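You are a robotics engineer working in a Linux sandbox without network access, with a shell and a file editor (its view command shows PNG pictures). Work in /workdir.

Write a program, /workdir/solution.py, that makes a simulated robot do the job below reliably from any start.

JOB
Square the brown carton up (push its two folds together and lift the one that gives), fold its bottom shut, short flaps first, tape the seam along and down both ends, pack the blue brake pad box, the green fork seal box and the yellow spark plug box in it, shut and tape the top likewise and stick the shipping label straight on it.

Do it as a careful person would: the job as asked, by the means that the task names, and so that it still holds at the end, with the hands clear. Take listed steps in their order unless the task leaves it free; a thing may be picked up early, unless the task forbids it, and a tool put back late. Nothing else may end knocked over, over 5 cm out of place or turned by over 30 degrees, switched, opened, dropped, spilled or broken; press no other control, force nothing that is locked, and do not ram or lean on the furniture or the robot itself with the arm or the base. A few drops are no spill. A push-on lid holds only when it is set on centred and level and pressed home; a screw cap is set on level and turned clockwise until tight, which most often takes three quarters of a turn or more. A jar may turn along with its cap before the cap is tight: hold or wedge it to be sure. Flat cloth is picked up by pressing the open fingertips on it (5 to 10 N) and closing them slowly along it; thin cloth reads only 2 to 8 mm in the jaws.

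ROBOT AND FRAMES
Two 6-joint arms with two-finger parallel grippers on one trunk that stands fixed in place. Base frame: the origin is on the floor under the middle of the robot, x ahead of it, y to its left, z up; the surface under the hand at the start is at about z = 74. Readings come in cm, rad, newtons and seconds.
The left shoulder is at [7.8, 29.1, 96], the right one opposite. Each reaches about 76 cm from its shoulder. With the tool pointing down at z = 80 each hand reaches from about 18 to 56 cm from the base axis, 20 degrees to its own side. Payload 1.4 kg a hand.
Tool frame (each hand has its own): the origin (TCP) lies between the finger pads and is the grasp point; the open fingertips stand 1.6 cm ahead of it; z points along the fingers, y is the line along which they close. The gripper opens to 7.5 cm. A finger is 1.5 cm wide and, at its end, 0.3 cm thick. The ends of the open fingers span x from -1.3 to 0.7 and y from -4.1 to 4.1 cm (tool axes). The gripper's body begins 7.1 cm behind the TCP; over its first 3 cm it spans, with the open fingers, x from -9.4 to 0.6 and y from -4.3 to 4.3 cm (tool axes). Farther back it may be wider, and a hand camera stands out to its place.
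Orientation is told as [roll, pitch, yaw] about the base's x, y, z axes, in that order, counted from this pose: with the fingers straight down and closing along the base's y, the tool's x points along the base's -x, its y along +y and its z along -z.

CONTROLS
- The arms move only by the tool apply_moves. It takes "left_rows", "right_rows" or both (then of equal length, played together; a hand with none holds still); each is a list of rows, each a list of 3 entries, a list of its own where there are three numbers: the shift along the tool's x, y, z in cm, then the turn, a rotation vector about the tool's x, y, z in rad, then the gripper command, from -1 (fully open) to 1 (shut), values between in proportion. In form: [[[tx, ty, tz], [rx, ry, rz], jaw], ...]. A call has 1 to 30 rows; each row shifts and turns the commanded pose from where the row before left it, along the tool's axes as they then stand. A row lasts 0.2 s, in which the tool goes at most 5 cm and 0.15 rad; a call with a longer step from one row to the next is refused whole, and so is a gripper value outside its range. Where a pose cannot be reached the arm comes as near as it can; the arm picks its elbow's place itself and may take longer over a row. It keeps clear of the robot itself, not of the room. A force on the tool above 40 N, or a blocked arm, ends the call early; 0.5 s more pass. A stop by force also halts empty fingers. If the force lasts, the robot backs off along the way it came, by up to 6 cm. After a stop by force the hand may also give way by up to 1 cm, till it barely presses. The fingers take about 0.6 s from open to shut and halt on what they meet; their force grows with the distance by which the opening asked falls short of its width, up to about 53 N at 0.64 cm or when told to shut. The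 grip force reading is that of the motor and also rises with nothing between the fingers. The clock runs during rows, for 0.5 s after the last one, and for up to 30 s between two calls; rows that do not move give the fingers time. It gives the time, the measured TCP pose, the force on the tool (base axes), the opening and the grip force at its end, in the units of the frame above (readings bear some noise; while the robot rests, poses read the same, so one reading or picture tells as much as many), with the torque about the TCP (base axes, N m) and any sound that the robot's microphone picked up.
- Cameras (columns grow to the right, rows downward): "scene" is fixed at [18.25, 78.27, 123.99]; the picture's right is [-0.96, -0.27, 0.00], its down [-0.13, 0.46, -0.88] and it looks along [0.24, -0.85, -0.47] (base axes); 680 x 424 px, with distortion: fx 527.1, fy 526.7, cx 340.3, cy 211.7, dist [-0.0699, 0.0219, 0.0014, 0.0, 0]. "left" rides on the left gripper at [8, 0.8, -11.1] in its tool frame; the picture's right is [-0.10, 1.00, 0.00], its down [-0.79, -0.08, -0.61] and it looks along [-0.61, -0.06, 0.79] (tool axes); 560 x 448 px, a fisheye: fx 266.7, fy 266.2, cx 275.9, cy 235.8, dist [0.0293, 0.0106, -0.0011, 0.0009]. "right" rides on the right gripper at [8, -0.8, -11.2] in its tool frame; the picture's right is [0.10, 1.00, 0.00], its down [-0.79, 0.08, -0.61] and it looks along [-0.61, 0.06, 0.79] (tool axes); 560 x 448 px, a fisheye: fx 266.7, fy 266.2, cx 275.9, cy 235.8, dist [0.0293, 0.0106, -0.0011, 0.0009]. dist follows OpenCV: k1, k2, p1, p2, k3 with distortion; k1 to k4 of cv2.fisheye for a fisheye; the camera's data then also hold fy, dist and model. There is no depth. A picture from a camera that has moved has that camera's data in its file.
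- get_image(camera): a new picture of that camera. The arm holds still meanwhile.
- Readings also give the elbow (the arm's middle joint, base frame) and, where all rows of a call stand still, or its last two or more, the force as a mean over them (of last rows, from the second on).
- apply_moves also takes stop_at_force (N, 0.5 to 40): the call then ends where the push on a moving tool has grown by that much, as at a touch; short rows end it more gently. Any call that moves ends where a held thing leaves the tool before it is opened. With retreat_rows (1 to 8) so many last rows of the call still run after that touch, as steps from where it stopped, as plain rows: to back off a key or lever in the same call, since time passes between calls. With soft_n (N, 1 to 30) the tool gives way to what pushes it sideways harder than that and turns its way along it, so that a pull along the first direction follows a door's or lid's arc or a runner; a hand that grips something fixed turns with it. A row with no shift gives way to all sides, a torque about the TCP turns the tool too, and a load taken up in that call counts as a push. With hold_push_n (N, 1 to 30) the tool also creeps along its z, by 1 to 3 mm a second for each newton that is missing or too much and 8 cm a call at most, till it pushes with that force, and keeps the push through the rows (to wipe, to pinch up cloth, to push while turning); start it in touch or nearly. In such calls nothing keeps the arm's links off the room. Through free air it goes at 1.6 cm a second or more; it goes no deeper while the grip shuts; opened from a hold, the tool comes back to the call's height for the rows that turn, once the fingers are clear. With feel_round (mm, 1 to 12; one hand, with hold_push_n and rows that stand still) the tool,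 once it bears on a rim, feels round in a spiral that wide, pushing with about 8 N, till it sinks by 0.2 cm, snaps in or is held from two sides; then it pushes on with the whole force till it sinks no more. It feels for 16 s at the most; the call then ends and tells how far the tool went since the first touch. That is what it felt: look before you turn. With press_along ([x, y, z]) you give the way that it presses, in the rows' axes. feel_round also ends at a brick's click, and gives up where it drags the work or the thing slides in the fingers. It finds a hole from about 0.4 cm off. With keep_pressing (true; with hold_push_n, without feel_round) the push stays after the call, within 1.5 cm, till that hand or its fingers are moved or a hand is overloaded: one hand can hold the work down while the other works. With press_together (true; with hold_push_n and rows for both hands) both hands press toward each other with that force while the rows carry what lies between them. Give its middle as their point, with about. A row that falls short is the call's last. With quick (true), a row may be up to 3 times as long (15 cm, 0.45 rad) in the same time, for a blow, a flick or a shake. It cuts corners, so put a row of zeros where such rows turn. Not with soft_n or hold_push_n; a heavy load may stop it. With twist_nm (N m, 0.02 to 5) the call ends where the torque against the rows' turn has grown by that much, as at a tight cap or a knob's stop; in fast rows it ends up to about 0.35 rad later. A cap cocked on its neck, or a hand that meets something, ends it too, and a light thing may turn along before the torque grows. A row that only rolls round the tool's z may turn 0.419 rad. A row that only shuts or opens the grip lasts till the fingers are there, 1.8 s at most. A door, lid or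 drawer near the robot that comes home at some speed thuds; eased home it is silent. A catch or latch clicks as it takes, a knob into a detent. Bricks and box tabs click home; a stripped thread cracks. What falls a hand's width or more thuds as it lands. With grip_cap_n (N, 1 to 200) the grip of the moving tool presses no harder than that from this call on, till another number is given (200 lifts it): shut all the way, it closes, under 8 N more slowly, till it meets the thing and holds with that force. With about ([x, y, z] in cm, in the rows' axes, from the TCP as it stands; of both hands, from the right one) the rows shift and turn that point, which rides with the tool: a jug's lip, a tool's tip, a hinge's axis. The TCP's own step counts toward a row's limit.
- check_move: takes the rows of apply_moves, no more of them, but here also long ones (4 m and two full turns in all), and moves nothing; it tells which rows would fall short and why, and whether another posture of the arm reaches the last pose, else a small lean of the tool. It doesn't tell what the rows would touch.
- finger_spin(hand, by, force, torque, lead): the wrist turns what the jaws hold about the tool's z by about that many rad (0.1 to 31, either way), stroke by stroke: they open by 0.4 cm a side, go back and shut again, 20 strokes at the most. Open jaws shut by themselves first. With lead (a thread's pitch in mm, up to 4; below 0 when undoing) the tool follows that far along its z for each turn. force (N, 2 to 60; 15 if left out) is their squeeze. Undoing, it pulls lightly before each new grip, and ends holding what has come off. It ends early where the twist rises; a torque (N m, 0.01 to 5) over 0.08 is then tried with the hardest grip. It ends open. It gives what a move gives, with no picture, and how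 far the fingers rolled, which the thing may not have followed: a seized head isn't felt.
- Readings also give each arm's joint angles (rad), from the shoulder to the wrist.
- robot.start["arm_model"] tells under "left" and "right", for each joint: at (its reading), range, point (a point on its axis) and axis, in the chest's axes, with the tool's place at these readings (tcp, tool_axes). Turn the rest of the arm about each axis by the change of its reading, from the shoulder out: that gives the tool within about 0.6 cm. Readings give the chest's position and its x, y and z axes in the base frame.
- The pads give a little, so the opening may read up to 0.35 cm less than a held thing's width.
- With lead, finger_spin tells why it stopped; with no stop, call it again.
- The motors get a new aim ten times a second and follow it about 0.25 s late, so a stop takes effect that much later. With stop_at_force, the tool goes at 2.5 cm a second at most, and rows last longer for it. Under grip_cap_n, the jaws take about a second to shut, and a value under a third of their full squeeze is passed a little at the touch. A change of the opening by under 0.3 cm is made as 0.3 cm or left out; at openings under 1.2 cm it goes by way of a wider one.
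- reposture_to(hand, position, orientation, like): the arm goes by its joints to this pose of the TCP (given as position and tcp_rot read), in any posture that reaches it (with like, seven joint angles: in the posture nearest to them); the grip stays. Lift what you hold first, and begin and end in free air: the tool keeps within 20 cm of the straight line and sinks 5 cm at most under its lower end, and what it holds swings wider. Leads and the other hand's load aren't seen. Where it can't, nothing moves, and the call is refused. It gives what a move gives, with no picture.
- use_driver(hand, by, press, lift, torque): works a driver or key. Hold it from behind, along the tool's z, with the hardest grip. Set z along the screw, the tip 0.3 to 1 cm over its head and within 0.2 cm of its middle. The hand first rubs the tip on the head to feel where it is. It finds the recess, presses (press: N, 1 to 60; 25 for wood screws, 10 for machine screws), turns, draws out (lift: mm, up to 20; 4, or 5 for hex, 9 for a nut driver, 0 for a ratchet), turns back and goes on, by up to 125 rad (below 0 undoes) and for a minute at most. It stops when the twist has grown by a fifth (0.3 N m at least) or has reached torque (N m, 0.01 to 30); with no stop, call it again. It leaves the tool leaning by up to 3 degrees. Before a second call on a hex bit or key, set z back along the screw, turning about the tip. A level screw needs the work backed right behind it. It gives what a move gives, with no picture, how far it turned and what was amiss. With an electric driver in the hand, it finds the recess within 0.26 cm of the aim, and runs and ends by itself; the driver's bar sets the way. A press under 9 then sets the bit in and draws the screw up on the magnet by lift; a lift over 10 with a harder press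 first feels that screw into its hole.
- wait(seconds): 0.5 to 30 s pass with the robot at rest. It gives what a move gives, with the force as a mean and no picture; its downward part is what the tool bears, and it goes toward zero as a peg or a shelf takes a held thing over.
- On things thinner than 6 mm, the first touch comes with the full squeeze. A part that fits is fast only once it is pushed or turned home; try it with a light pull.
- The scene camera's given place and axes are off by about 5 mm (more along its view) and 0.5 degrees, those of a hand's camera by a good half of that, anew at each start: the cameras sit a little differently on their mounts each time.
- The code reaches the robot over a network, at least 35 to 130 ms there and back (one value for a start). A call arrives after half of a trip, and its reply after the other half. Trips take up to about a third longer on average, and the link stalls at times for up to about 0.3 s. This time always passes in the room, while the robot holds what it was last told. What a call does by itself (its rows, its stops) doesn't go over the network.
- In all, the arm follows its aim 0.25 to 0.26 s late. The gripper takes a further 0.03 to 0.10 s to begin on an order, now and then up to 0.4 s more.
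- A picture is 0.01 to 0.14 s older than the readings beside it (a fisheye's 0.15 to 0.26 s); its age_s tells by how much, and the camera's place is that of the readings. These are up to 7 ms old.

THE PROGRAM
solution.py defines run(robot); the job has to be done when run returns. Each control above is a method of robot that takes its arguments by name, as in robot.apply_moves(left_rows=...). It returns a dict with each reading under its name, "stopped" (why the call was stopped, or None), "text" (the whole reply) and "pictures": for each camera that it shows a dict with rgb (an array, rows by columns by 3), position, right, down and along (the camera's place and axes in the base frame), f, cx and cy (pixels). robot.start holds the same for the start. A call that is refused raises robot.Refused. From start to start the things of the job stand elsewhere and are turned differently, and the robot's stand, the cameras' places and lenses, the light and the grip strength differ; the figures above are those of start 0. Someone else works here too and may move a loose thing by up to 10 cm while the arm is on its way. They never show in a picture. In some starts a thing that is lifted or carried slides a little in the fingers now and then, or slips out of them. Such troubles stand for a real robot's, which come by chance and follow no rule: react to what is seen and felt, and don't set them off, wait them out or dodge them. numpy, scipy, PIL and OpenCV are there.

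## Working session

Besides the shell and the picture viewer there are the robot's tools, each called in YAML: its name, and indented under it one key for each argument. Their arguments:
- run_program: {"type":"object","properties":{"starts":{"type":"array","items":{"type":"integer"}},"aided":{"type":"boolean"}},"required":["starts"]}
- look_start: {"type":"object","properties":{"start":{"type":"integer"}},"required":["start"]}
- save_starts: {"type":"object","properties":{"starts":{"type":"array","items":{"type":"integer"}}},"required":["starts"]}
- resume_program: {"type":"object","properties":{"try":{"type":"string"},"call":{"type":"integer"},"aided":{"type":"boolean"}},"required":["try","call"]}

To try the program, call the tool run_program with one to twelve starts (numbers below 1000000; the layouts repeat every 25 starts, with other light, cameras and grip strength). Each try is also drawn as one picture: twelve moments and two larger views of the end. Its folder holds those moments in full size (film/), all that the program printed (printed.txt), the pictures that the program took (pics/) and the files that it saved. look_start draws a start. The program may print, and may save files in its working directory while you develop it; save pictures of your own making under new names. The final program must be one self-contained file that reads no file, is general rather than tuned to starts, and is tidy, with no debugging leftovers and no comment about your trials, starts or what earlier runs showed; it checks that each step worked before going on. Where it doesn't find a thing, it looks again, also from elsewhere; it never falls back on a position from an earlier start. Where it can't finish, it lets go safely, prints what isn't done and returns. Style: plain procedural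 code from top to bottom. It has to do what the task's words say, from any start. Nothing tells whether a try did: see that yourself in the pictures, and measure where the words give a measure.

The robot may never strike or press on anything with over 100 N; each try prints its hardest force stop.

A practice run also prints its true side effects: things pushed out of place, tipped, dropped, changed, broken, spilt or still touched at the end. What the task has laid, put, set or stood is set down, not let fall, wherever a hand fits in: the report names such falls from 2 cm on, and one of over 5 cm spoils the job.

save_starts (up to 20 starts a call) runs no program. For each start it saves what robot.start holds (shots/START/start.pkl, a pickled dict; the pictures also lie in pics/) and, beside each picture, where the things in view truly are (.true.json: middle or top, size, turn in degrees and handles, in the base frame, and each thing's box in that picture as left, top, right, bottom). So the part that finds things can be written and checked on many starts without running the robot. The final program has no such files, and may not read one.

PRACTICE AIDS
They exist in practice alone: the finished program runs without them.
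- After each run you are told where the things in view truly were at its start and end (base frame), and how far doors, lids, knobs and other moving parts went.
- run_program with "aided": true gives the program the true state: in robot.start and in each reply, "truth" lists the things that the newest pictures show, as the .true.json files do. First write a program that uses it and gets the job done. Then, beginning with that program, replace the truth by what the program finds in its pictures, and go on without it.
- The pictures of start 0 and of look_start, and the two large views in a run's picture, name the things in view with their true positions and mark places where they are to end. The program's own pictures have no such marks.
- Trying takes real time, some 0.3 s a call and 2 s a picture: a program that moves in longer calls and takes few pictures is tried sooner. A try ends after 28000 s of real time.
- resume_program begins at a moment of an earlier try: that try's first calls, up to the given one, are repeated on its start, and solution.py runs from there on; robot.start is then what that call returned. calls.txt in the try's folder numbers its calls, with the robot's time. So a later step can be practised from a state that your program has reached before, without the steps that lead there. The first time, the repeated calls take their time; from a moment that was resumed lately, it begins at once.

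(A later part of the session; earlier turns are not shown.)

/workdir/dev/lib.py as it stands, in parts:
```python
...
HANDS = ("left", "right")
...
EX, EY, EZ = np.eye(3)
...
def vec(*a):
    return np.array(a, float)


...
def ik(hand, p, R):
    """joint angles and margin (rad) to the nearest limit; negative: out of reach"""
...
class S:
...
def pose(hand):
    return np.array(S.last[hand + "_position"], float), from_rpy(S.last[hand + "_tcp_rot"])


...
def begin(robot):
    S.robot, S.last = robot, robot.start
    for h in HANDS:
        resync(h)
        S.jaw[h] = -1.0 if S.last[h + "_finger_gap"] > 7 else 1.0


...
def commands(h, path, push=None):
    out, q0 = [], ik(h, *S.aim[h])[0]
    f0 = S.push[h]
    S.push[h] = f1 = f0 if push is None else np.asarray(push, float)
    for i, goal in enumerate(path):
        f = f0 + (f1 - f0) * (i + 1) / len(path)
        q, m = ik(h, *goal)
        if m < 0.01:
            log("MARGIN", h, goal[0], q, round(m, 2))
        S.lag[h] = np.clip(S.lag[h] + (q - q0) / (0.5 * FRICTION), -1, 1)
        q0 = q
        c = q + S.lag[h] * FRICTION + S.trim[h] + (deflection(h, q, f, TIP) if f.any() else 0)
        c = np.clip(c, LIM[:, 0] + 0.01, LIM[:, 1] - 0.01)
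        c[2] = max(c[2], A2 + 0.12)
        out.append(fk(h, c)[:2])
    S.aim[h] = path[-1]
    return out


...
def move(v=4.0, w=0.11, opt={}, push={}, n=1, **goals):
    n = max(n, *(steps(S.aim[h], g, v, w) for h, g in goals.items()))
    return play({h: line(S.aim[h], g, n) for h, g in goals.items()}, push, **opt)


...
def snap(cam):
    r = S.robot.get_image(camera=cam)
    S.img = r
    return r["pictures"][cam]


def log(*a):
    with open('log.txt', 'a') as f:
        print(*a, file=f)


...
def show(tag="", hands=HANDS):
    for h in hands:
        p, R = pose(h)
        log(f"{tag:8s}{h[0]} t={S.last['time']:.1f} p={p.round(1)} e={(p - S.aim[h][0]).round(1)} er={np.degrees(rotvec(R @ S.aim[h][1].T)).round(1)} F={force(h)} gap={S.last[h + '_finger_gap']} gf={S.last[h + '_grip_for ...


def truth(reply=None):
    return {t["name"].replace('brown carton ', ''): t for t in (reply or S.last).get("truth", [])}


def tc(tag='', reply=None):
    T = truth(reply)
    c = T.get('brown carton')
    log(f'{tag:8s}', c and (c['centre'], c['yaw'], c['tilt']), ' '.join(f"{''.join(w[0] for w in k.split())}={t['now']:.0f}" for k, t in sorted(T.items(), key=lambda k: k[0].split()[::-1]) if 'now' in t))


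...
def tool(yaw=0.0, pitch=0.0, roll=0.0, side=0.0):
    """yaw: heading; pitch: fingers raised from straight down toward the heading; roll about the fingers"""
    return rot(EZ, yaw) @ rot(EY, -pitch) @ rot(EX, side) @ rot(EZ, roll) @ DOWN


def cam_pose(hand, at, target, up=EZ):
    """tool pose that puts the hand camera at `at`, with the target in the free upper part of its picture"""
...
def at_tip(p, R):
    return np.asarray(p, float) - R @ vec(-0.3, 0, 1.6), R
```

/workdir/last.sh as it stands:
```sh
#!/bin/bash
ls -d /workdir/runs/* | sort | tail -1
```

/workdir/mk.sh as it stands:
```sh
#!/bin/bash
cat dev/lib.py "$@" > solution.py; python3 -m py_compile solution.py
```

View /workdir/v/a.png

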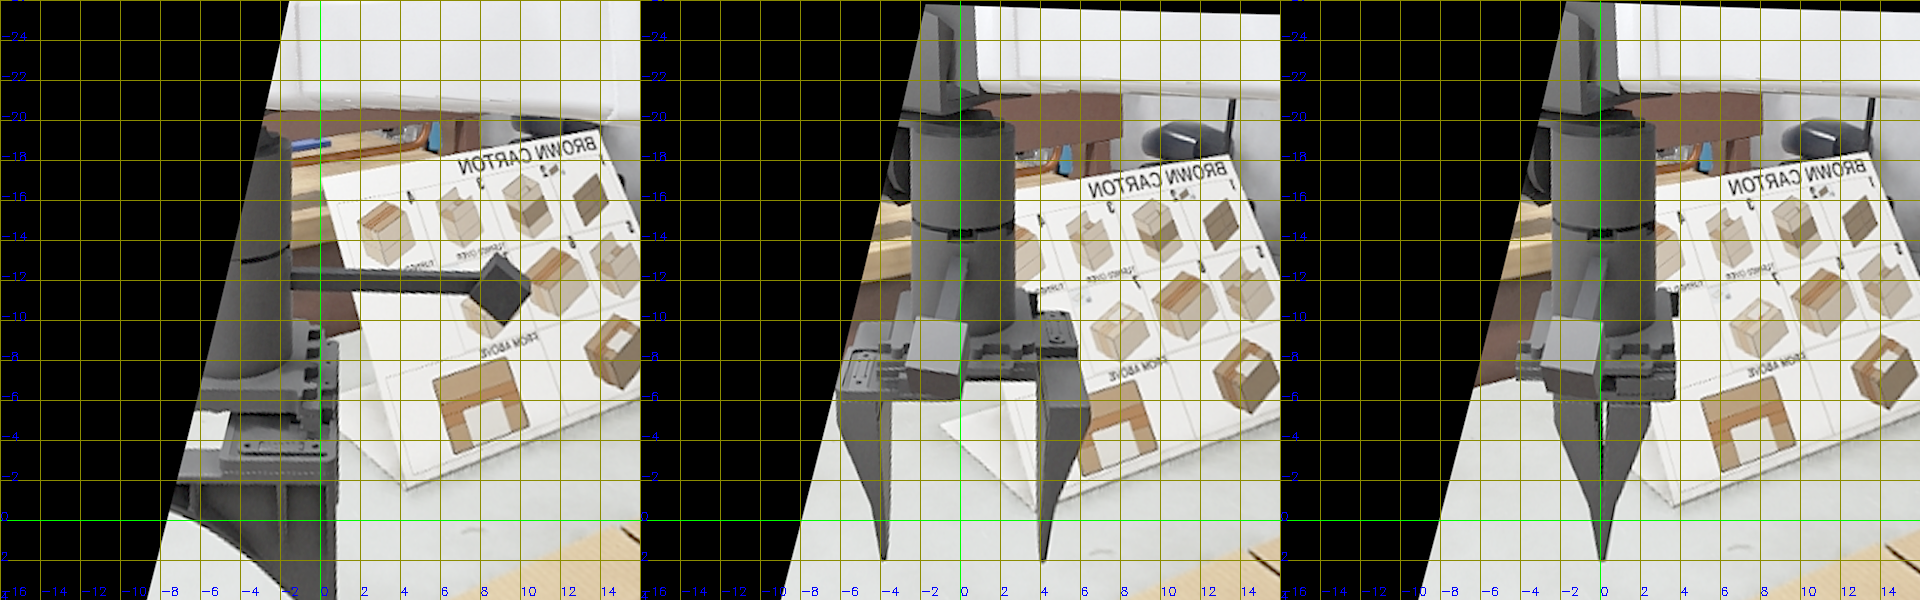

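View /workdir/v/b.png

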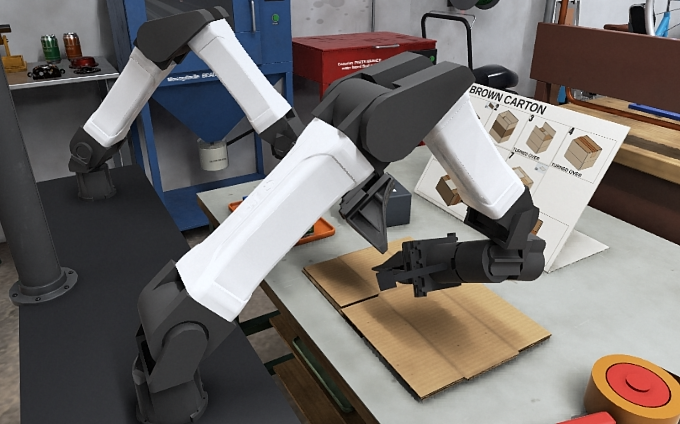

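```bash
cd /workdir; python3 - <<'E'
s=open('dev/lib.py').read()
s=s.replace('''            log("MARGIN", h, goal[0], q, round(m, 2))''','''            raise RuntimeError(f"out of reach {h} {goal[0]} {q} {m:.2f}")''')
s=s.replace('''    log(f'{tag:8s}', c and''','''    log(f'{tag:8s}', c and''')
open('dev/lib.py','w').write(s)
E
cat > dev/e1.py <<'E'

def run(robot):
    begin(robot)
    xc, yc = 48, -7
    S.jaw['left'] = S.jaw['right'] = 1
    RL = tool(0, 30, 0, -25); RR = tool(0, 10, 0, 30)
    move(left=at_tip((xc, yc+12, 84), RL), right=at_tip((xc, yc-27.5, 84), RR))
    move(v=1.5,left=at_tip((xc, yc+12, 76), RL), right=at_tip((xc, yc-27.5, 76), RR)); show('above')
    move(v=0.4, left=at_tip((xc, yc+12, 73.8), RL), right=at_tip((xc, yc-27.5, 74.4), RR)); show('down')
    move(v=0.5, right=at_tip((xc, yc-24.5, 74.4), RR)); show('in'); tc()
    for F in (8,14,20,24,28,32,35):
        move(n=5,left=S.aim['left'],right=S.aim['right'],push=dict(left=(0,-F,-1),right=(0,F,0.05*F))); show('F%d'%F); tc()
        if truth()['left wall']['now']>10 or max(np.linalg.norm(pose(h)[0]-S.aim[h][0]) for h in HANDS)>4: break
    snap('scene')
E
./mk.sh dev/e1.py
```

```text
(no output)
```

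run_program:
  starts: [18]
  aided: true

```text
start 18: the program ran to its end; ended at 20 s after 12 calls; force stops 0; side effects: pc carton is still touched; pc carton right is still touched; pc carton left is still touched; picture: runs/013_start18/film.png
truly, at the start (base frame, cm): brown carton middle [48.0, -7.0, 74.2], turned -90.0 degrees; blue brake pad box middle [40.9, 29.7, 75.8], turned 0.0 degrees; brown carton inside top [43.5, -7.0, 81.8], turned -90.0 degrees; green fork seal box middle [40.6, 14.8, 75.7], turned -1.0 degrees; yellow spark plug box middle [41.3, 22.2, 75.7], turned 1.0 degrees; shipping label middle [58.4, 14.0, 81.5], turned -103.0 degrees; brown carton front bottom flap middle [39.1, -7.0, 74.2], turned to 0.0 degrees (shut 90.0, open 0.0); brown carton left bottom flap middle [39.5, -3.5, 74.8], turned to 0.0 degrees (shut 90.0, open 0.0); orange spares tray middle [40.9, 22.2, 74.7], turned -90.0 degrees; brown carton back bottom flap middle [39.1, -22.0, 75.1], turned to 0.0 degrees (shut 90.0, open 0.0); brown carton left wall middle [48.0, -3.5, 74.8], turned to 2.0 degrees (shut 90.0, open 0.0); brown carton right bottom flap middle [39.5, -25.5, 74.4], turned to -0.0 degrees (shut 90.0, open 0.0); brown carton back wall middle [48.0, -22.0, 75.1], turned to 178.0 degrees (shut 90.0, open 0.0); brown carton right wall middle [48.0, -25.5, 74.4], turned to 2.0 degrees (shut 90.0, open 0.0); brown carton left top flap middle [56.5, -3.5, 74.8], turned to 0.0 degrees (shut 90.0, open 0.0); brown carton front top flap middle [56.9, -7.0, 74.2], turned to 0.0 degrees (shut 90.0, open 0.0)
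truly, at the end (base frame, cm): brown carton middle [47.3, -6.2, 74.2], turned -87.0 degrees; blue brake pad box middle [40.9, 29.7, 75.8], turned 0.0 degrees; brown carton inside top [42.8, -6.4, 81.9], turned -87.0 degrees; green fork seal box middle [40.6, 14.8, 75.7], turned -1.0 degrees; yellow spark plug box middle [41.3, 22.2, 75.7], turned 1.0 degrees; shipping label middle [58.4, 14.0, 81.5], turned -103.0 degrees; brown carton right wall middle [48.1, -24.7, 74.5], turned to 2.0 degrees (shut 90.0, open 0.0); brown carton left wall middle [47.1, -2.7, 74.8], turned to 2.0 degrees (shut 90.0, open 0.0); brown carton right bottom flap middle [39.6, -25.1, 74.5], turned to -0.0 degrees (shut 90.0, open 0.0); brown carton back wall middle [47.9, -21.2, 75.1], turned to 178.0 degrees (shut 90.0, open 0.0); brown carton left top flap middle [55.6, -2.3, 74.8], turned to 0.0 degrees (shut 90.0, open 0.0); brown carton left bottom flap middle [38.6, -3.1, 74.8], turned to 0.0 degrees (shut 90.0, open 0.0); brown carton back bottom flap middle [39.1, -21.6, 75.1], turned to 0.0 degrees (shut 90.0, open 0.0); brown carton front top flap middle [56.1, -5.8, 74.2], turned to -0.0 degrees (shut 90.0, open 0.0); brown carton front bottom flap middle [38.4, -6.6, 74.2], turned to 0.0 degrees (shut 90.0, open 0.0); brown carton back top flap middle [56.8, -20.8, 75.1], turned to 0.0 degrees (shut 90.0, open 0.0)
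truly, parts that move: brown carton front bottom flap turns from 90 (shut) to 0 (open) degrees: 0 at the start, 0 to 0 on the way, 0 at the end; brown carton left bottom flap turns from 90 (shut) to 0 (open) degrees: 0 at the start, 0 to 0 on the way, 0 at the end; brown carton back bottom flap turns from 90 (shut) to 0 (open) degrees: 0 at the start, 0 to 0 on the way, 0 at the end; brown carton left wall turns from 90 (shut) to 0 (open) degrees: 2 at the start, 2 to 2 on the way, 2 at the end; brown carton right bottom flap turns from 90 (shut) to 0 (open) degrees: -0 at the start, -0 to -0 on the way, -0 at the end; brown carton back wall turns from 90 (shut) to 0 (open) degrees: 178 at the start, 178 to 178 on the way, 178 at the end; brown carton right wall turns from 90 (shut) to 0 (open) degrees: 2 at the start, 2 to 2 on the way, 2 at the end; brown carton left top flap turns from 90 (shut) to 0 (open) degrees: 0 at the start, 0 to 0 on the way, 0 at the end
```

```bash
cd /workdir; cat $(./last.sh)/log.txt; cp $(ls $(./last.sh)/pics/*.png | tail -1) v/b.png
```

```text
above   l t=4.1 p=[46.6  5.4 77.3] e=[-0.4 -0.3  0.2] er=[-1.1  0.6  0.1] F=[ 0.8 -0.4  1.4] gap=0.0 gf=44.9
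above   r t=4.1 p=[ 47.5 -35.7  77.5] e=[ 0.1 -0.4  0.2] er=[ 0.  -1.   0.2] F=[ 0.1 -0.2  0.8] gap=0.0 gf=44.8
down    l t=6.0 p=[46.8  5.2 75.5] e=[-0.2 -0.4  0.6] er=[-1.5 -0.   0.1] F=[-0.5  0.6  3.4] gap=0.0 gf=44.8
down    r t=6.0 p=[ 47.8 -35.8  76. ] e=[ 0.4 -0.5  0.3] er=[-0.1 -1.7  0.3] F=[-0.5 -0.2  1.4] gap=0.0 gf=44.4
in      l t=7.8 p=[46.8  5.2 75.5] e=[-0.2 -0.5  0.6] er=[-1.6 -0.   0. ] F=[-1.4  1.6  3.4] gap=0.0 gf=44.7
in      r t=7.8 p=[ 47.8 -32.9  75.7] e=[ 0.3 -0.6 -0. ] er=[-0.2 -1.  -1. ] F=[ 2.8 -4.3  2.5] gap=0.0 gf=45.4
         ([48.0, -6.3, 74.2], -90.0, 0) bbf=0 fbf=0 lbf=0 rbf=-0 btf=0 ltf=0 rtf=-0 bw=178 lw=2 rw=2
F8      l t=9.4 p=[46.8  4.9 75.6] e=[-0.2 -0.8  0.7] er=[-1.9 -0.1 -0.3] F=[-1.   9.3  6. ] gap=0.0 gf=44.5
F8      r t=9.4 p=[ 47.7 -32.5  75.8] e=[ 0.3 -0.2  0.1] er=[ 0.2 -0.6 -1.1] F=[  1.5 -10.6  -0.3] gap=0.0 gf=44.8
         ([47.9, -6.2, 74.2], -89.0, 0) bbf=0 fbf=0 lbf=0 rbf=-0 btf=0 ltf=0 rtf=-0 bw=178 lw=2 rw=2
F14     l t=11.0 p=[46.8  4.7 75.7] e=[-0.3 -0.9  0.8] er=[-2.3 -0.2 -0.5] F=[-1.6 15.   6.8] gap=0.0 gf=44.2
F14     r t=11.0 p=[ 47.7 -32.3  75.8] e=[0.3 0.  0.1] er=[ 0.5 -0.5 -1.1] F=[  1.3 -15.4  -0.9] gap=0.0 gf=44.6
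         ([47.6, -6.2, 74.2], -89.0, 0) bbf=0 fbf=0 lbf=0 rbf=-0 btf=0 ltf=0 rtf=-0 bw=178 lw=2 rw=2
F20     l t=12.7 p=[46.8  4.5 75.8] e=[-0.2 -1.2  0.9] er=[-2.6 -0.3 -0.6] F=[ 0.  19.5  4.7] gap=0.0 gf=44.1
F20     r t=12.7 p=[ 47.8 -32.1  75.8] e=[0.3 0.2 0.1] er=[ 0.8 -0.6 -0.9] F=[  1.7 -21.8  -1. ] gap=0.0 gf=44.4
         ([47.4, -6.2, 74.2], -88.0, 0) bbf=0 fbf=0 lbf=0 rbf=-0 btf=0 ltf=0 rtf=-0 bw=178 lw=2 rw=2
F24     l t=14.3 p=[46.8  4.4 75.8] e=[-0.2 -1.3  0.9] er=[-2.9 -0.4 -0.7] F=[-0.1 23.1  4.3] gap=0.0 gf=44.8
F24     r t=14.3 p=[ 47.8 -32.   75.8] e=[0.3 0.3 0.1] er=[ 1.  -0.6 -0.8] F=[  2.3 -24.3  -1.4] gap=0.0 gf=44.2
         ([47.4, -6.2, 74.2], -88.0, 0) bbf=0 fbf=0 lbf=0 rbf=-0 ftf=0 ltf=0 rtf=-0 bw=178 lw=2 rw=2
F28     l t=15.9 p=[46.8  4.3 75.9] e=[-0.2 -1.4  1. ] er=[-3.1 -0.5 -0.9] F=[-1.3 26.3  4.5] gap=0.0 gf=44.5
F28     r t=15.9 p=[ 47.8 -31.8  75.8] e=[0.3 0.5 0.1] er=[ 1.2 -0.7 -0.7] F=[  2.2 -27.7  -1.3] gap=0.0 gf=43.6
         ([47.3, -6.2, 74.2], -88.0, 0) bbf=0 fbf=0 lbf=0 rbf=-0 ftf=-0 ltf=0 rtf=-0 bw=178 lw=2 rw=2
STOP stopped in row 5 (right hand): the arm was blocked; the commanded pose is now the measured one
F32     l t=17.9 p=[46.9  5.  75.6] e=[-0.1 -0.7  0.7] er=[-2.  -0.3 -0.2] F=[0.  4.2 2.3] gap=0.0 gf=43.9
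F32     r t=17.9 p=[ 47.9 -32.6  75.7] e=[ 0.4 -0.3  0. ] er=[-0.1 -1.1 -1.2] F=[-0.5 -1.5 -0.3] gap=0.0 gf=44.7
         ([47.2, -6.2, 74.2], -87.0, 0) bbf=0 fbf=0 lbf=0 rbf=-0 ftf=-0 ltf=0 rtf=-0 bw=178 lw=2 rw=2
F35     l t=19.6 p=[46.9  4.8 75.7] e=[-0.1 -0.8  0.8] er=[-1.7 -0.2 -0.9] F=[-3.1  9.8  1.3] gap=0.0 gf=44.7
F35     r t=19.6 p=[ 47.9 -32.6  75.7] e=[ 0.4 -0.3 -0. ] er=[-0.  -0.9 -1.3] F=[-1.1 -8.3  0.8] gap=0.0 gf=45.4
         ([47.3, -6.2, 74.2], -87.0, 0) bbf=0 fbf=0 lbf=0 rbf=-0 ftf=-0 ltf=0 rtf=-0 bw=178 lw=2 rw=2
```

View /workdir/v/b.png

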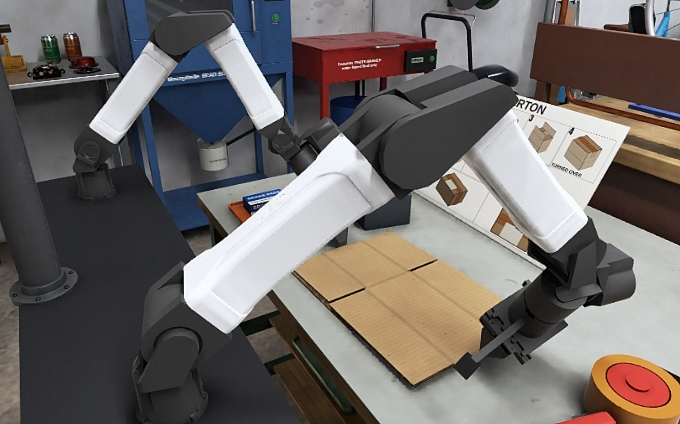

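```bash
cd /workdir; cat > dev/e1.py <<'E'

def run(robot):
    begin(robot)
    xc, yc = 48, -7
    S.jaw['left'] = S.jaw['right'] = -1
    def look(h,at,tg,up=EZ):
        p,R=cam_pose(h,vec(*at),vec(*tg),up=up); log(p,ik(h,p,R))
        move(**{h:(p,R)}); snap(h)
    move(right=(vec(35,-25,92),tool(0,40)))
    look('right',(27,-18,79),(36,-18,74.5+2))
    look('right',(28,-31,79),(36,-31,74.5+2))
    move(right=(vec(40,-30,92),tool(20,20)))
    look('right',(36,-39,85),(40,-32,75))
    move(right=(vec(40,-30,92),tool(0,20)))
    look('left',(31,6,85),(38,3,75))
    move(left=(vec(40,15,92),tool(0,20)))
    look('left',(32,-7,86),(39,-9,75))
E
./mk.sh dev/e1.py
```

```text
(no output)
```

run_program:
  starts: [18]

```text
start 18: the program ran to its end; ended at 19 s after 14 calls; force stops 0; side effects: none; picture: runs/014_start18/film.png
truly, at the start (base frame, cm): brown carton middle [48.0, -7.0, 74.2], turned -90.0 degrees; blue brake pad box middle [40.9, 29.7, 75.8], turned 0.0 degrees; brown carton inside top [43.5, -7.0, 81.8], turned -90.0 degrees; green fork seal box middle [40.6, 14.8, 75.7], turned -1.0 degrees; yellow spark plug box middle [41.3, 22.2, 75.7], turned 1.0 degrees; shipping label middle [58.4, 14.0, 81.5], turned -103.0 degrees; brown carton front bottom flap middle [39.1, -7.0, 74.2], turned to 0.0 degrees (shut 90.0, open 0.0); brown carton left bottom flap middle [39.5, -3.5, 74.8], turned to 0.0 degrees (shut 90.0, open 0.0); orange spares tray middle [40.9, 22.2, 74.7], turned -90.0 degrees; brown carton back bottom flap middle [39.1, -22.0, 75.1], turned to 0.0 degrees (shut 90.0, open 0.0); brown carton left wall middle [48.0, -3.5, 74.8], turned to 2.0 degrees (shut 90.0, open 0.0); brown carton right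 bottom flap middle [39.5, -25.5, 74.4], turned to -0.0 degrees (shut 90.0, open 0.0); brown carton back wall middle [48.0, -22.0, 75.1], turned to 178.0 degrees (shut 90.0, open 0.0); brown carton right wall middle [48.0, -25.5, 74.4], turned to 2.0 degrees (shut 90.0, open 0.0); brown carton left top flap middle [56.5, -3.5, 74.8], turned to 0.0 degrees (shut 90.0, open 0.0); brown carton front top flap middle [56.9, -7.0, 74.2], turned to 0.0 degrees (shut 90.0, open 0.0)
truly, at the end (base frame, cm): brown carton middle [48.0, -7.0, 74.2], turned -90.0 degrees; blue brake pad box middle [40.9, 29.7, 75.8], turned 0.0 degrees; brown carton inside top [43.5, -7.0, 81.8], turned -90.0 degrees; green fork seal box middle [40.6, 14.8, 75.7], turned -1.0 degrees; yellow spark plug box middle [41.3, 22.2, 75.7], turned 1.0 degrees; shipping label middle [58.4, 14.0, 81.5], turned -103.0 degrees; brown carton front bottom flap middle [39.1, -7.0, 74.2], turned to 0.0 degrees (shut 90.0, open 0.0); brown carton left bottom flap middle [39.5, -3.5, 74.8], turned to 0.0 degrees (shut 90.0, open 0.0); brown carton left wall middle [48.0, -3.5, 74.8], turned to 2.0 degrees (shut 90.0, open 0.0); brown carton back bottom flap middle [39.1, -22.0, 75.1], turned to 0.0 degrees (shut 90.0, open 0.0); brown carton back wall middle [48.0, -22.0, 75.1], turned to 178.0 degrees (shut 90.0, open 0.0); brown carton front top flap middle [56.9, -7.0, 74.2], turned to 0.0 degrees (shut 90.0, open 0.0); brown carton left top flap middle [56.5, -3.5, 74.8], turned to 0.0 degrees (shut 90.0, open 0.0); brown carton right bottom flap middle [39.5, -25.5, 74.4], turned to -0.0 degrees (shut 90.0, open 0.0); brown carton right wall middle [48.0, -25.5, 74.4], turned to 2.0 degrees (shut 90.0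, open 0.0); brown carton back top flap middle [56.9, -22.0, 75.1], turned to 0.0 degrees (shut 90.0, open 0.0)
truly, parts that move: brown carton front bottom flap turns from 90 (shut) to 0 (open) degrees: 0 at the start, 0 to 0 on the way, 0 at the end; brown carton left bottom flap turns from 90 (shut) to 0 (open) degrees: 0 at the start, 0 to 0 on the way, 0 at the end; brown carton back bottom flap turns from 90 (shut) to 0 (open) degrees: 0 at the start, 0 to 0 on the way, 0 at the end; brown carton left wall turns from 90 (shut) to 0 (open) degrees: 2 at the start, 2 to 2 on the way, 2 at the end; brown carton right bottom flap turns from 90 (shut) to 0 (open) degrees: -0 at the start, -0 to -0 on the way, -0 at the end; brown carton back wall turns from 90 (shut) to 0 (open) degrees: 178 at the start, 178 to 178 on the way, 178 at the end; brown carton right wall turns from 90 (shut) to 0 (open) degrees: 2 at the start, 2 to 2 on the way, 2 at the end; brown carton left top flap turns from 90 (shut) to 0 (open) degrees: 0 at the start, 0 to 0 on the way, 0 at the end
```

```bash
cd /workdir; cat $(./last.sh)/log.txt; python3 - <<'E'
import cv2,glob,subprocess,numpy as np
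r=subprocess.getoutput('./last.sh')
ims=[cv2.resize(cv2.imread(f)[30:230,110:450],None,fx=2.9,fy=2.9,interpolation=cv2.INTER_CUBIC) for f in sorted(glob.glob(r+'/pics/*.png')) if '000_' not in f]
while len(ims)<6: ims.append(ims[0]*0)
cv2.imwrite('v/a.png',np.vstack([np.hstack(ims[i:i+2]) for i in (0,2,4)]))
E
```

```text
[ 40.49 -17.2   81.74] (array([ 0.55,  0.39,  2.75, -1.08,  2.06,  0.24]), np.float64(0.305621368795026))
[ 41.57 -30.2   81.31] (array([-0.01,  0.37,  2.84, -1.19,  1.56, -0.  ]), np.float64(0.2145498619701076))
[ 41.54 -27.7   79.38] (array([-0.05,  0.42,  2.13,  0.33,  1.1 , -1.04]), np.float64(0.9237869168973156))
[42.04  0.4  79.12] (array([0.71, 0.67, 1.74, 0.25, 1.72, 0.27]), np.float64(1.288647451422666))
[ 43.26 -11.05  79.31] (array([0.86, 1.1 , 0.91, 0.76, 1.81, 0.54]), 0.2888405219489151)
```

View /workdir/v/a.png

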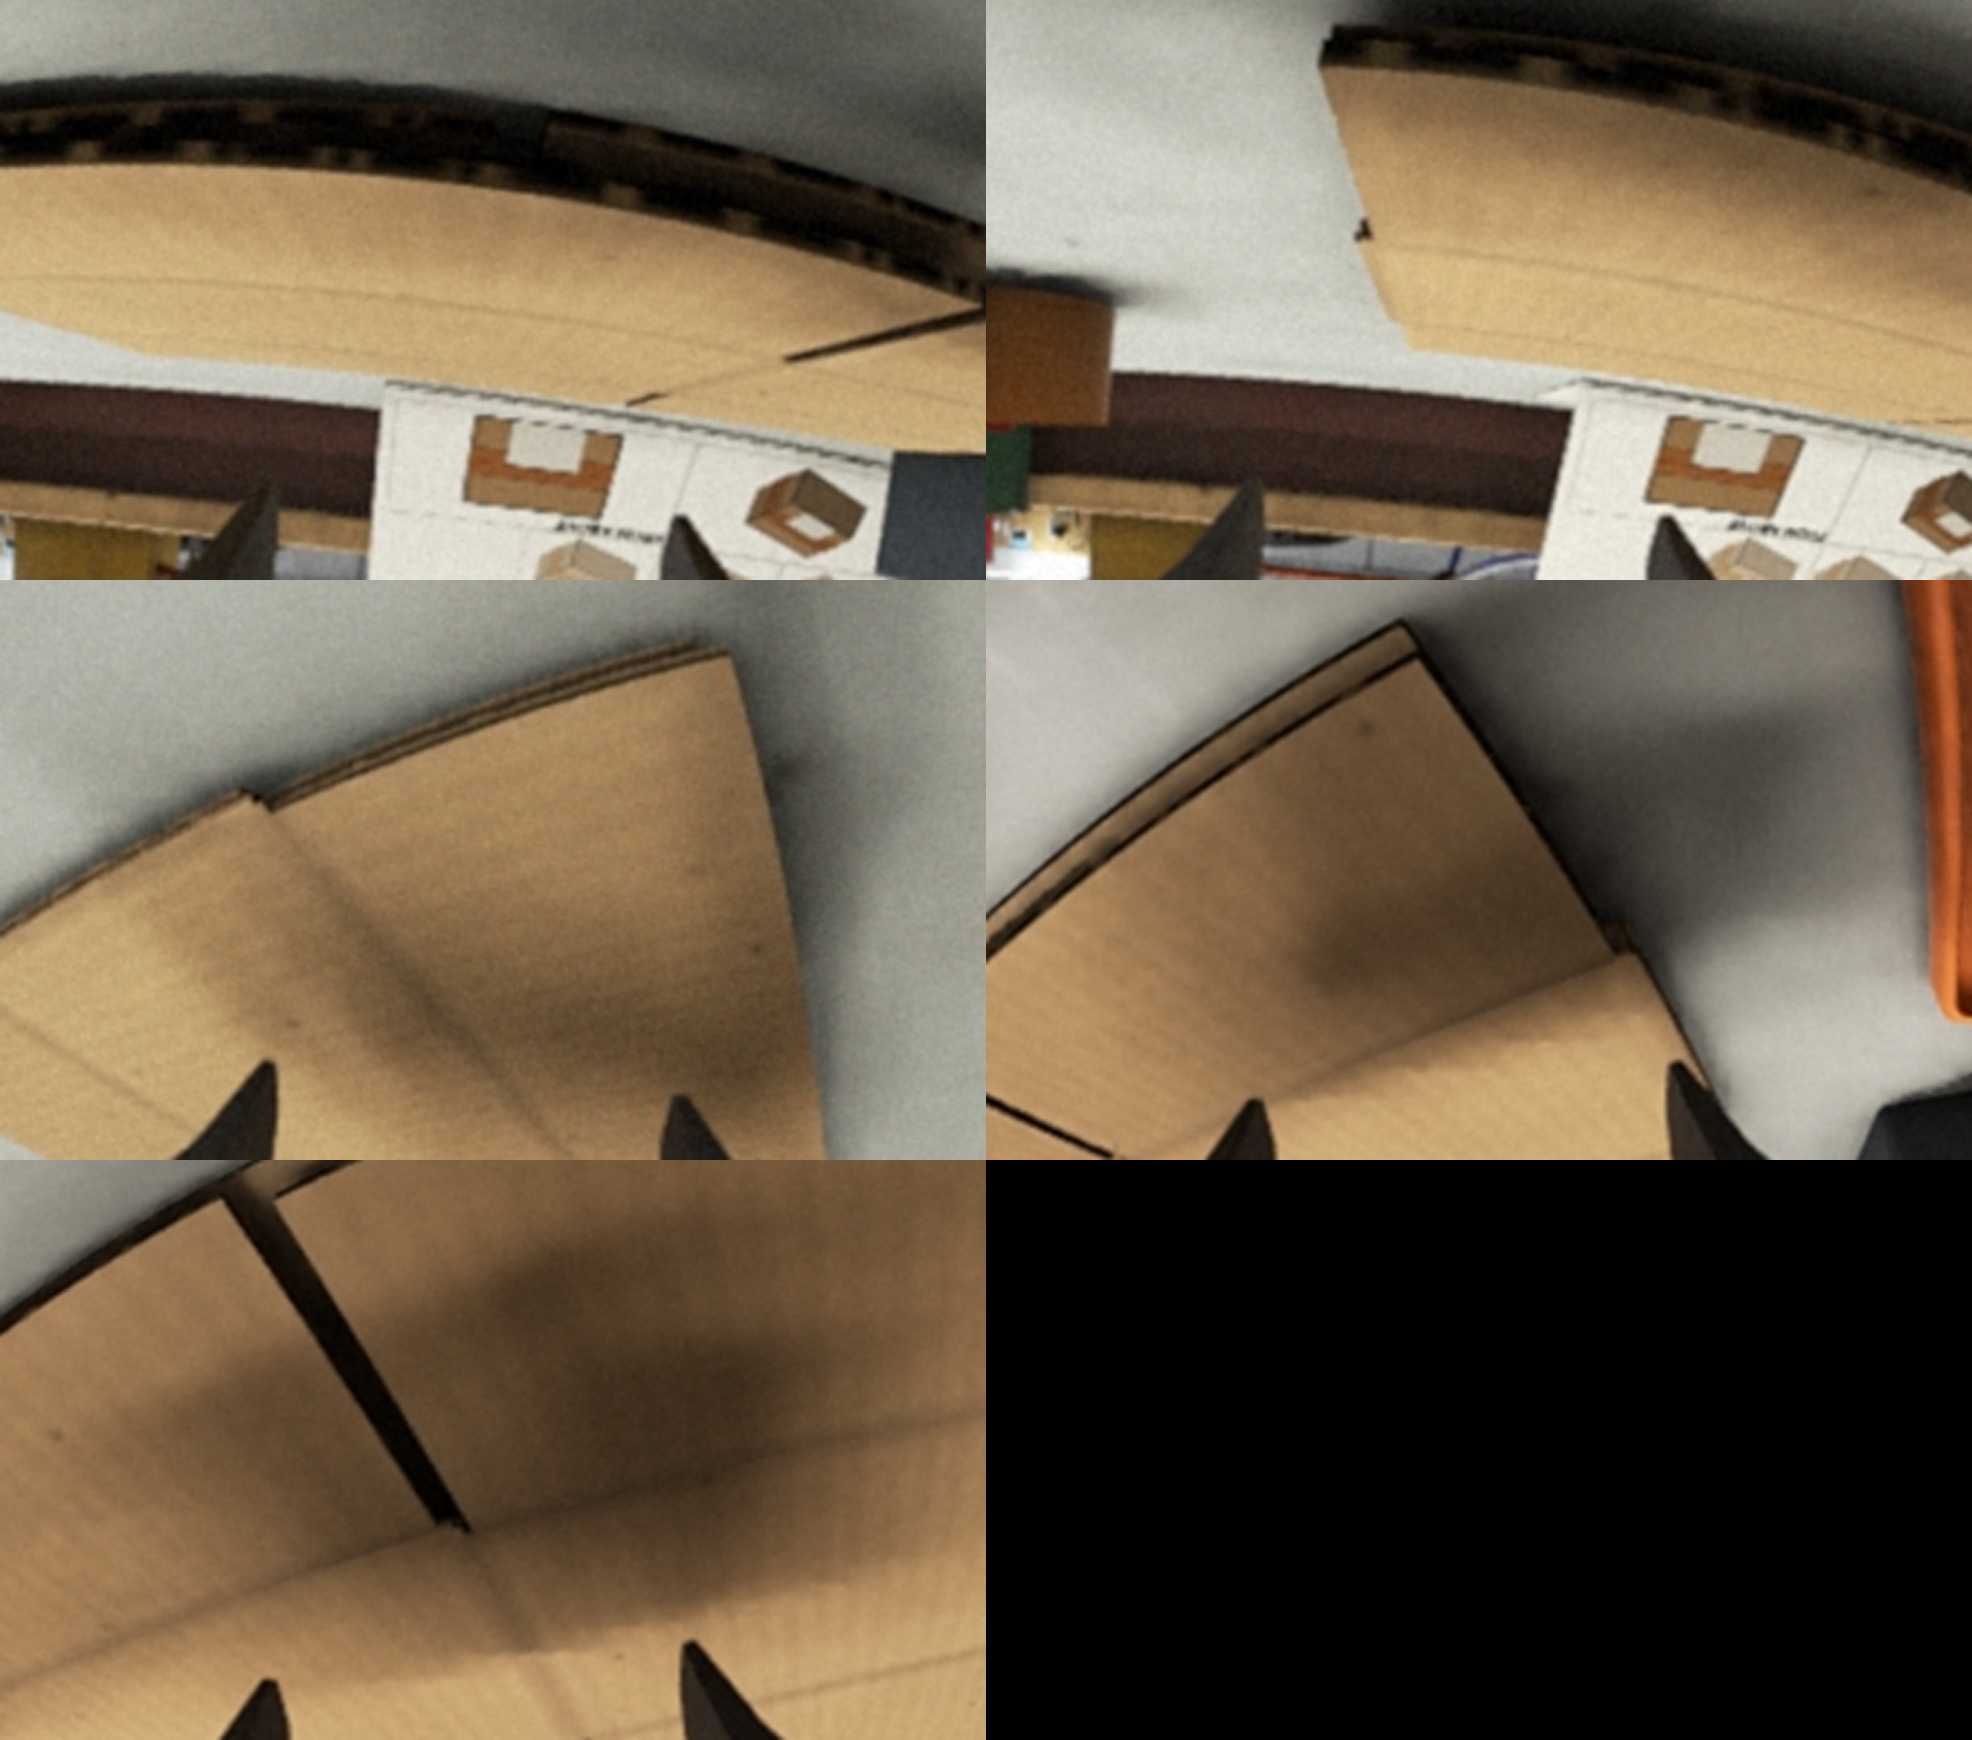

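```bash
cd /workdir; cat > dev/e1.py <<'E'

def run(robot):
    begin(robot)
    xc, yc = 48, -7
    S.jaw['left'] = S.jaw['right'] = 1
    RL = lambda s: tool(0, 20, 0, -s)
    RR = lambda s: tool(0, 10, 0, s)
    move(left=at_tip((xc, yc+12, 84), RL(20)), right=at_tip((xc, yc-27.5, 84), RR(25)))
    move(v=1.5,left=at_tip((xc, yc+12, 76), RL(20)), right=at_tip((xc, yc-27.5, 76), RR(25))); show('above')
    move(v=0.4, left=at_tip((xc, yc+12, 73.8), RL(20)), right=at_tip((xc, yc-27.5, 74.4), RR(25))); show('down')
    move(v=0.5, right=at_tip((xc, yc-24.5, 74.4), RR(25))); show('in'); tc()
    F=20
    move(n=5,left=S.aim['left'],right=S.aim['right'],push=dict(left=(0,-F,-1),right=(0,F,0.05*F))); show('F%d'%F); tc()
    move(n=5,right=at_tip((xc, yc-24.5, 76), RR(25))); show('lift'); tc()
    for sl in (20,14,8,2):
        for sr in ((20,15,10,5,0) if sl in (20,8) else (0,5,10,15,20)):
            move(n=3,left=at_tip((xc, yc+12, 73.8), RL(sl)),right=at_tip((xc, yc-24.5, 76), RR(sr))); tc(f'{sl} {sr}')
            if truth()['left wall']['now']>10 or max(np.linalg.norm(pose(h)[0]-S.aim[h][0]) for h in HANDS)>4: 
                show(); snap('scene'); tc('',S.img); return
        show()
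    snap('scene')
E
./mk.sh dev/e1.py
```

```text
(no output)
```

run_program:
  starts: [18]
  aided: true

```text
start 18: the program ran to its end; ended at 36 s after 27 calls; force stops 0; side effects: pc carton right is still touched; pc carton left is still touched; picture: runs/015_start18/film.png
truly, at the start (base frame, cm): brown carton middle [48.0, -7.0, 74.2], turned -90.0 degrees; blue brake pad box middle [40.9, 29.7, 75.8], turned 0.0 degrees; brown carton inside top [43.5, -7.0, 81.8], turned -90.0 degrees; green fork seal box middle [40.6, 14.8, 75.7], turned -1.0 degrees; yellow spark plug box middle [41.3, 22.2, 75.7], turned 1.0 degrees; shipping label middle [58.4, 14.0, 81.5], turned -103.0 degrees; brown carton front bottom flap middle [39.1, -7.0, 74.2], turned to 0.0 degrees (shut 90.0, open 0.0); brown carton left bottom flap middle [39.5, -3.5, 74.8], turned to 0.0 degrees (shut 90.0, open 0.0); orange spares tray middle [40.9, 22.2, 74.7], turned -90.0 degrees; brown carton back bottom flap middle [39.1, -22.0, 75.1], turned to 0.0 degrees (shut 90.0, open 0.0); brown carton left wall middle [48.0, -3.5, 74.8], turned to 2.0 degrees (shut 90.0, open 0.0); brown carton right bottom flap middle [39.5, -25.5, 74.4], turned to -0.0 degrees (shut 90.0, open 0.0); brown carton back wall middle [48.0, -22.0, 75.1], turned to 178.0 degrees (shut 90.0, open 0.0); brown carton right wall middle [48.0, -25.5, 74.4], turned to 2.0 degrees (shut 90.0, open 0.0); brown carton left top flap middle [56.5, -3.5, 74.8], turned to 0.0 degrees (shut 90.0, open 0.0); brown carton front top flap middle [56.9, -7.0, 74.2], turned to 0.0 degrees (shut 90.0, open 0.0)
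truly, at the end (base frame, cm): brown carton middle [48.1, -5.8, 74.9], turned -89.0 degrees; blue brake pad box middle [40.9, 29.7, 75.8], turned 0.0 degrees; brown carton inside top [43.6, -5.4, 82.6], turned -89.0 degrees; green fork seal box middle [40.6, 14.8, 75.7], turned -1.0 degrees; yellow spark plug box middle [41.3, 22.2, 75.7], turned 1.0 degrees; shipping label middle [58.4, 14.0, 81.5], turned -103.0 degrees; brown carton left wall middle [48.0, -2.3, 75.4], turned to 2.1 degrees (shut 90.0, open 0.0); brown carton right wall middle [48.4, -24.3, 76.5], turned to 2.1 degrees (shut 90.0, open 0.0); brown carton left bottom flap middle [39.5, -2.4, 75.3], turned to 0.0 degrees (shut 90.0, open 0.0); brown carton right bottom flap middle [39.9, -24.4, 76.5], turned to -0.0 degrees (shut 90.0, open 0.0); brown carton back wall middle [48.3, -20.7, 76.9], turned to 177.9 degrees (shut 90.0, open 0.0); brown carton left top flap middle [56.5, -2.1, 75.4], turned to 0.0 degrees (shut 90.0, open 0.0); brown carton front bottom flap middle [39.2, -6.0, 74.9], turned to -0.0 degrees (shut 90.0, open 0.0); brown carton back bottom flap middle [39.4, -20.9, 76.9], turned to 0.0 degrees (shut 90.0, open 0.0); brown carton back top flap middle [57.2, -20.6, 76.9], turned to 0.0 degrees (shut 90.0, open 0.0); label feeder middle [60.9, 13.4, 77.7], turned -103.0 degrees
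truly, parts that move: brown carton front bottom flap turns from 90 (shut) to 0 (open) degrees: 0 at the start, 0 to 0 on the way, -0 at the end; brown carton left bottom flap turns from 90 (shut) to 0 (open) degrees: 0 at the start, 0 to 0 on the way, 0 at the end; brown carton back bottom flap turns from 90 (shut) to 0 (open) degrees: 0 at the start, 0 to 0 on the way, 0 at the end; brown carton left wall turns from 90 (shut) to 0 (open) degrees: 2 at the start, 2 to 2.1 on the way, 2.1 at the end; brown carton right bottom flap turns from 90 (shut) to 0 (open) degrees: -0 at the start, -0 to -0 on the way, -0 at the end; brown carton back wall turns from 90 (shut) to 0 (open) degrees: 178 at the start, 177.9 to 178 on the way, 177.9 at the end; brown carton right wall turns from 90 (shut) to 0 (open) degrees: 2 at the start, 2 to 2.1 on the way, 2.1 at the end; brown carton left top flap turns from 90 (shut) to 0 (open) degrees: 0 at the start, 0 to 0 on the way, 0 at the end
```

```bash
cd /workdir; cat $(./last.sh)/log.txt; cp $(ls $(./last.sh)/pics/*.png | tail -1) v/b.png
```

```text
above   l t=4.0 p=[46.9  5.2 77.6] e=[-0.3 -0.3  0.3] er=[-1.1  0.3  0.1] F=[ 0.7 -0.3  1.4] gap=0.0 gf=44.9
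above   r t=4.0 p=[ 47.6 -35.6  77.6] e=[ 0.1 -0.4  0.2] er=[ 0.1 -1.4  0.3] F=[ 0.  -0.4  0.7] gap=0.0 gf=44.8
down    l t=5.9 p=[47.2  5.1 75.6] e=[-0.  -0.5  0.5] er=[-1.4 -0.3  0.1] F=[ 0.6 -0.6  1.2] gap=0.0 gf=44.8
down    r t=5.9 p=[ 47.8 -35.6  76.1] e=[ 0.3 -0.5  0.4] er=[-0.  -2.   0.4] F=[-0.8 -0.2  1.6] gap=0.0 gf=44.4
in      l t=7.7 p=[47.2  5.1 75.6] e=[ 0.  -0.5  0.5] er=[-1.4 -0.4  0.1] F=[-0.3 -0.9  1.1] gap=0.0 gf=44.6
in      r t=7.7 p=[ 47.8 -32.8  75.7] e=[ 0.3 -0.6 -0.1] er=[ 0.1 -0.7 -0.8] F=[ 3.2 -4.5  2.4] gap=0.0 gf=45.2
         ([48.0, -6.2, 74.2], -90.0, 0) bbf=0 fbf=0 lbf=0 rbf=-0 btf=0 ltf=0 rtf=-0 bw=178 lw=2 rw=2
F20     l t=9.4 p=[47.1  4.4 75.8] e=[-0.1 -1.2  0.7] er=[-2.5 -0.7 -0.4] F=[-0.2 19.7  4.5] gap=0.0 gf=44.3
F20     r t=9.4 p=[ 47.7 -32.   75.8] e=[0.2 0.2 0. ] er=[ 1.1 -0.6 -0.8] F=[  1.7 -22.6  -0.5] gap=0.0 gf=44.4
         ([47.9, -6.2, 74.2], -89.0, 0) bbf=0 fbf=0 lbf=0 rbf=-0 btf=0 ltf=0 rtf=-0 bw=178 lw=2 rw=2
lift    l t=11.1 p=[47.1  4.4 75.8] e=[-0.1 -1.2  0.7] er=[-2.5 -0.7 -0.4] F=[-0.1 19.6  4.6] gap=0.0 gf=44.5
lift    r t=11.1 p=[ 47.5 -32.   77.3] e=[ 0.1  0.2 -0.1] er=[ 1.2  0.1 -0.9] F=[  1.  -21.9  -1.9] gap=0.0 gf=44.0
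         ([47.8, -6.2, 74.6], -90.0, 2) bbf=0 fbf=0 lbf=0 rbf=-0 btf=0 ltf=0 rtf=-0 bw=178 lw=2 rw=2
20 20    ([48.0, -6.2, 74.6], -89.0, 2) bbf=0 fbf=0 lbf=0 rbf=-0 btf=0 ltf=0 rtf=-0 bw=178 lw=2 rw=2
20 15    ([48.0, -6.2, 74.6], -89.0, 2) bbf=0 fbf=0 lbf=0 rbf=-0 btf=0 ltf=0 rtf=-0 bw=178 lw=2 rw=2
20 10    ([48.0, -6.2, 74.6], -88.0, 2) bbf=0 fbf=0 lbf=0 rbf=-0 btf=0 ltf=0 rtf=-0 bw=178 lw=2 rw=2
20 5     ([48.0, -6.2, 74.6], -89.0, 2) bbf=0 fbf=0 lbf=0 rbf=-0 btf=0 ltf=0 rtf=-0 bw=178 lw=2 rw=2
20 0     ([48.0, -6.2, 74.7], -89.0, 3) bbf=0 fbf=0 lbf=0 rbf=-0 btf=0 ltf=0 rtf=-0 bw=178 lw=2 rw=2
        l t=17.5 p=[47.1  4.4 75.8] e=[-0.1 -1.2  0.7] er=[-2.6 -0.6 -0.2] F=[-1.  19.2  4.7] gap=0.0 gf=44.4
        r t=17.5 p=[ 48.3 -31.5  77.5] e=[ 0.8 -0.  -0.1] er=[ 1.6 -2.   0.8] F=[  2.4 -20.9   0.4] gap=0.0 gf=44.5
14 0     ([48.1, -5.8, 74.6], -89.0, 2) bbf=0 fbf=0 lbf=0 rbf=-0 btf=0 ltf=0 rtf=-0 bw=178 lw=2 rw=2
14 5     ([48.0, -5.8, 74.7], -89.0, 3) bbf=0 fbf=0 lbf=0 rbf=-0 btf=0 ltf=0 rtf=-0 bw=178 lw=2 rw=2
14 10    ([48.0, -5.8, 74.9], -89.0, 4) bbf=0 fbf=-0 lbf=0 rbf=-0 btf=0 ltf=0 rtf=-0 bw=178 lw=2 rw=2
14 15    ([48.0, -5.8, 74.9], -90.0, 4) bbf=0 fbf=-0 lbf=0 rbf=-0 btf=0 ltf=0 rtf=-0 bw=178 lw=2 rw=2
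14 20    ([48.0, -5.8, 74.9], -90.0, 4) bbf=0 fbf=-0 lbf=0 rbf=-0 btf=0 ltf=0 rtf=-0 bw=178 lw=2 rw=2
        l t=23.9 p=[47.3  4.6 75.9] e=[ 0.1 -0.8  0.8] er=[-2.7 -0.5 -0.2] F=[-3.1 21.   1.3] gap=0.0 gf=44.8
        r t=23.9 p=[ 47.6 -31.5  78.3] e=[0.1 0.5 0.9] er=[ 0.1 -0.3  0.5] F=[ -2.1 -17.1   0.5] gap=0.0 gf=44.2
8 20     ([48.0, -5.8, 74.9], -90.0, 4) bbf=0 fbf=-0 lbf=0 rbf=-0 ftf=0 ltf=0 rtf=-0 bw=178 lw=2 rw=2
8 15     ([48.0, -5.8, 74.6], -89.0, 2) bbf=0 fbf=-0 lbf=0 rbf=-0 btf=0 ltf=0 rtf=-0 bw=178 lw=2 rw=2
8 10     ([48.1, -5.8, 74.6], -89.0, 2) bbf=0 fbf=-0 lbf=0 rbf=-0 btf=0 ltf=0 rtf=-0 bw=178 lw=2 rw=2
8 5      ([48.1, -5.8, 74.6], -89.0, 2) bbf=0 fbf=-0 lbf=0 rbf=-0 btf=0 ltf=0 rtf=-0 bw=178 lw=2 rw=2
8 0      ([48.1, -5.7, 74.7], -89.0, 3) bbf=0 fbf=-0 lbf=0 rbf=-0 btf=0 ltf=0 rtf=-0 bw=178 lw=2 rw=2
        l t=30.2 p=[47.3  4.5 76. ] e=[ 0.1 -0.7  0.8] er=[-2.3 -0.4 -0.2] F=[-3.6 22.4  3.3] gap=0.0 gf=44.5
        r t=30.2 p=[ 48.3 -31.1  77.5] e=[ 0.9  0.4 -0. ] er=[ 2.5 -2.1  0.9] F=[  3.7 -21.5  -0.2] gap=0.0 gf=44.3
2 0      ([48.1, -5.7, 74.7], -89.0, 3) bbf=0 fbf=-0 lbf=0 rbf=-0 btf=0 ltf=0 rtf=-0 bw=178 lw=2 rw=2
2 5      ([48.1, -5.7, 74.7], -89.0, 3) bbf=0 fbf=-0 lbf=0 rbf=-0 btf=0 ltf=0 rtf=-0 bw=178 lw=2 rw=2
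2 10     ([48.1, -5.8, 75.0], -89.0, 4) bbf=0 fbf=-0 lbf=0 rbf=-0 btf=0 ltf=0 rtf=-0 bw=178 lw=2 rw=2
2 15     ([48.0, -5.8, 75.0], -89.0, 4) bbf=0 fbf=-0 lbf=0 rbf=-0 ftf=-0 ltf=0 rtf=-0 bw=178 lw=2 rw=2
2 20     ([48.1, -5.8, 74.9], -89.0, 4) bbf=0 fbf=-0 lbf=0 rbf=-0 ftf=-0 ltf=0 rtf=-0 bw=178 lw=2 rw=2
        l t=36.3 p=[47.3  4.2 76.1] e=[ 0.1 -0.8  0.9] er=[-2.3 -0.3 -0.3] F=[-4.2 22.4  2.3] gap=0.0 gf=44.2
        r t=36.3 p=[ 47.9 -31.5  78.3] e=[0.5 0.5 0.9] er=[ 0.3 -0.9  0.5] F=[ -3.1 -16.6   1. ] gap=0.0 gf=44.4
```

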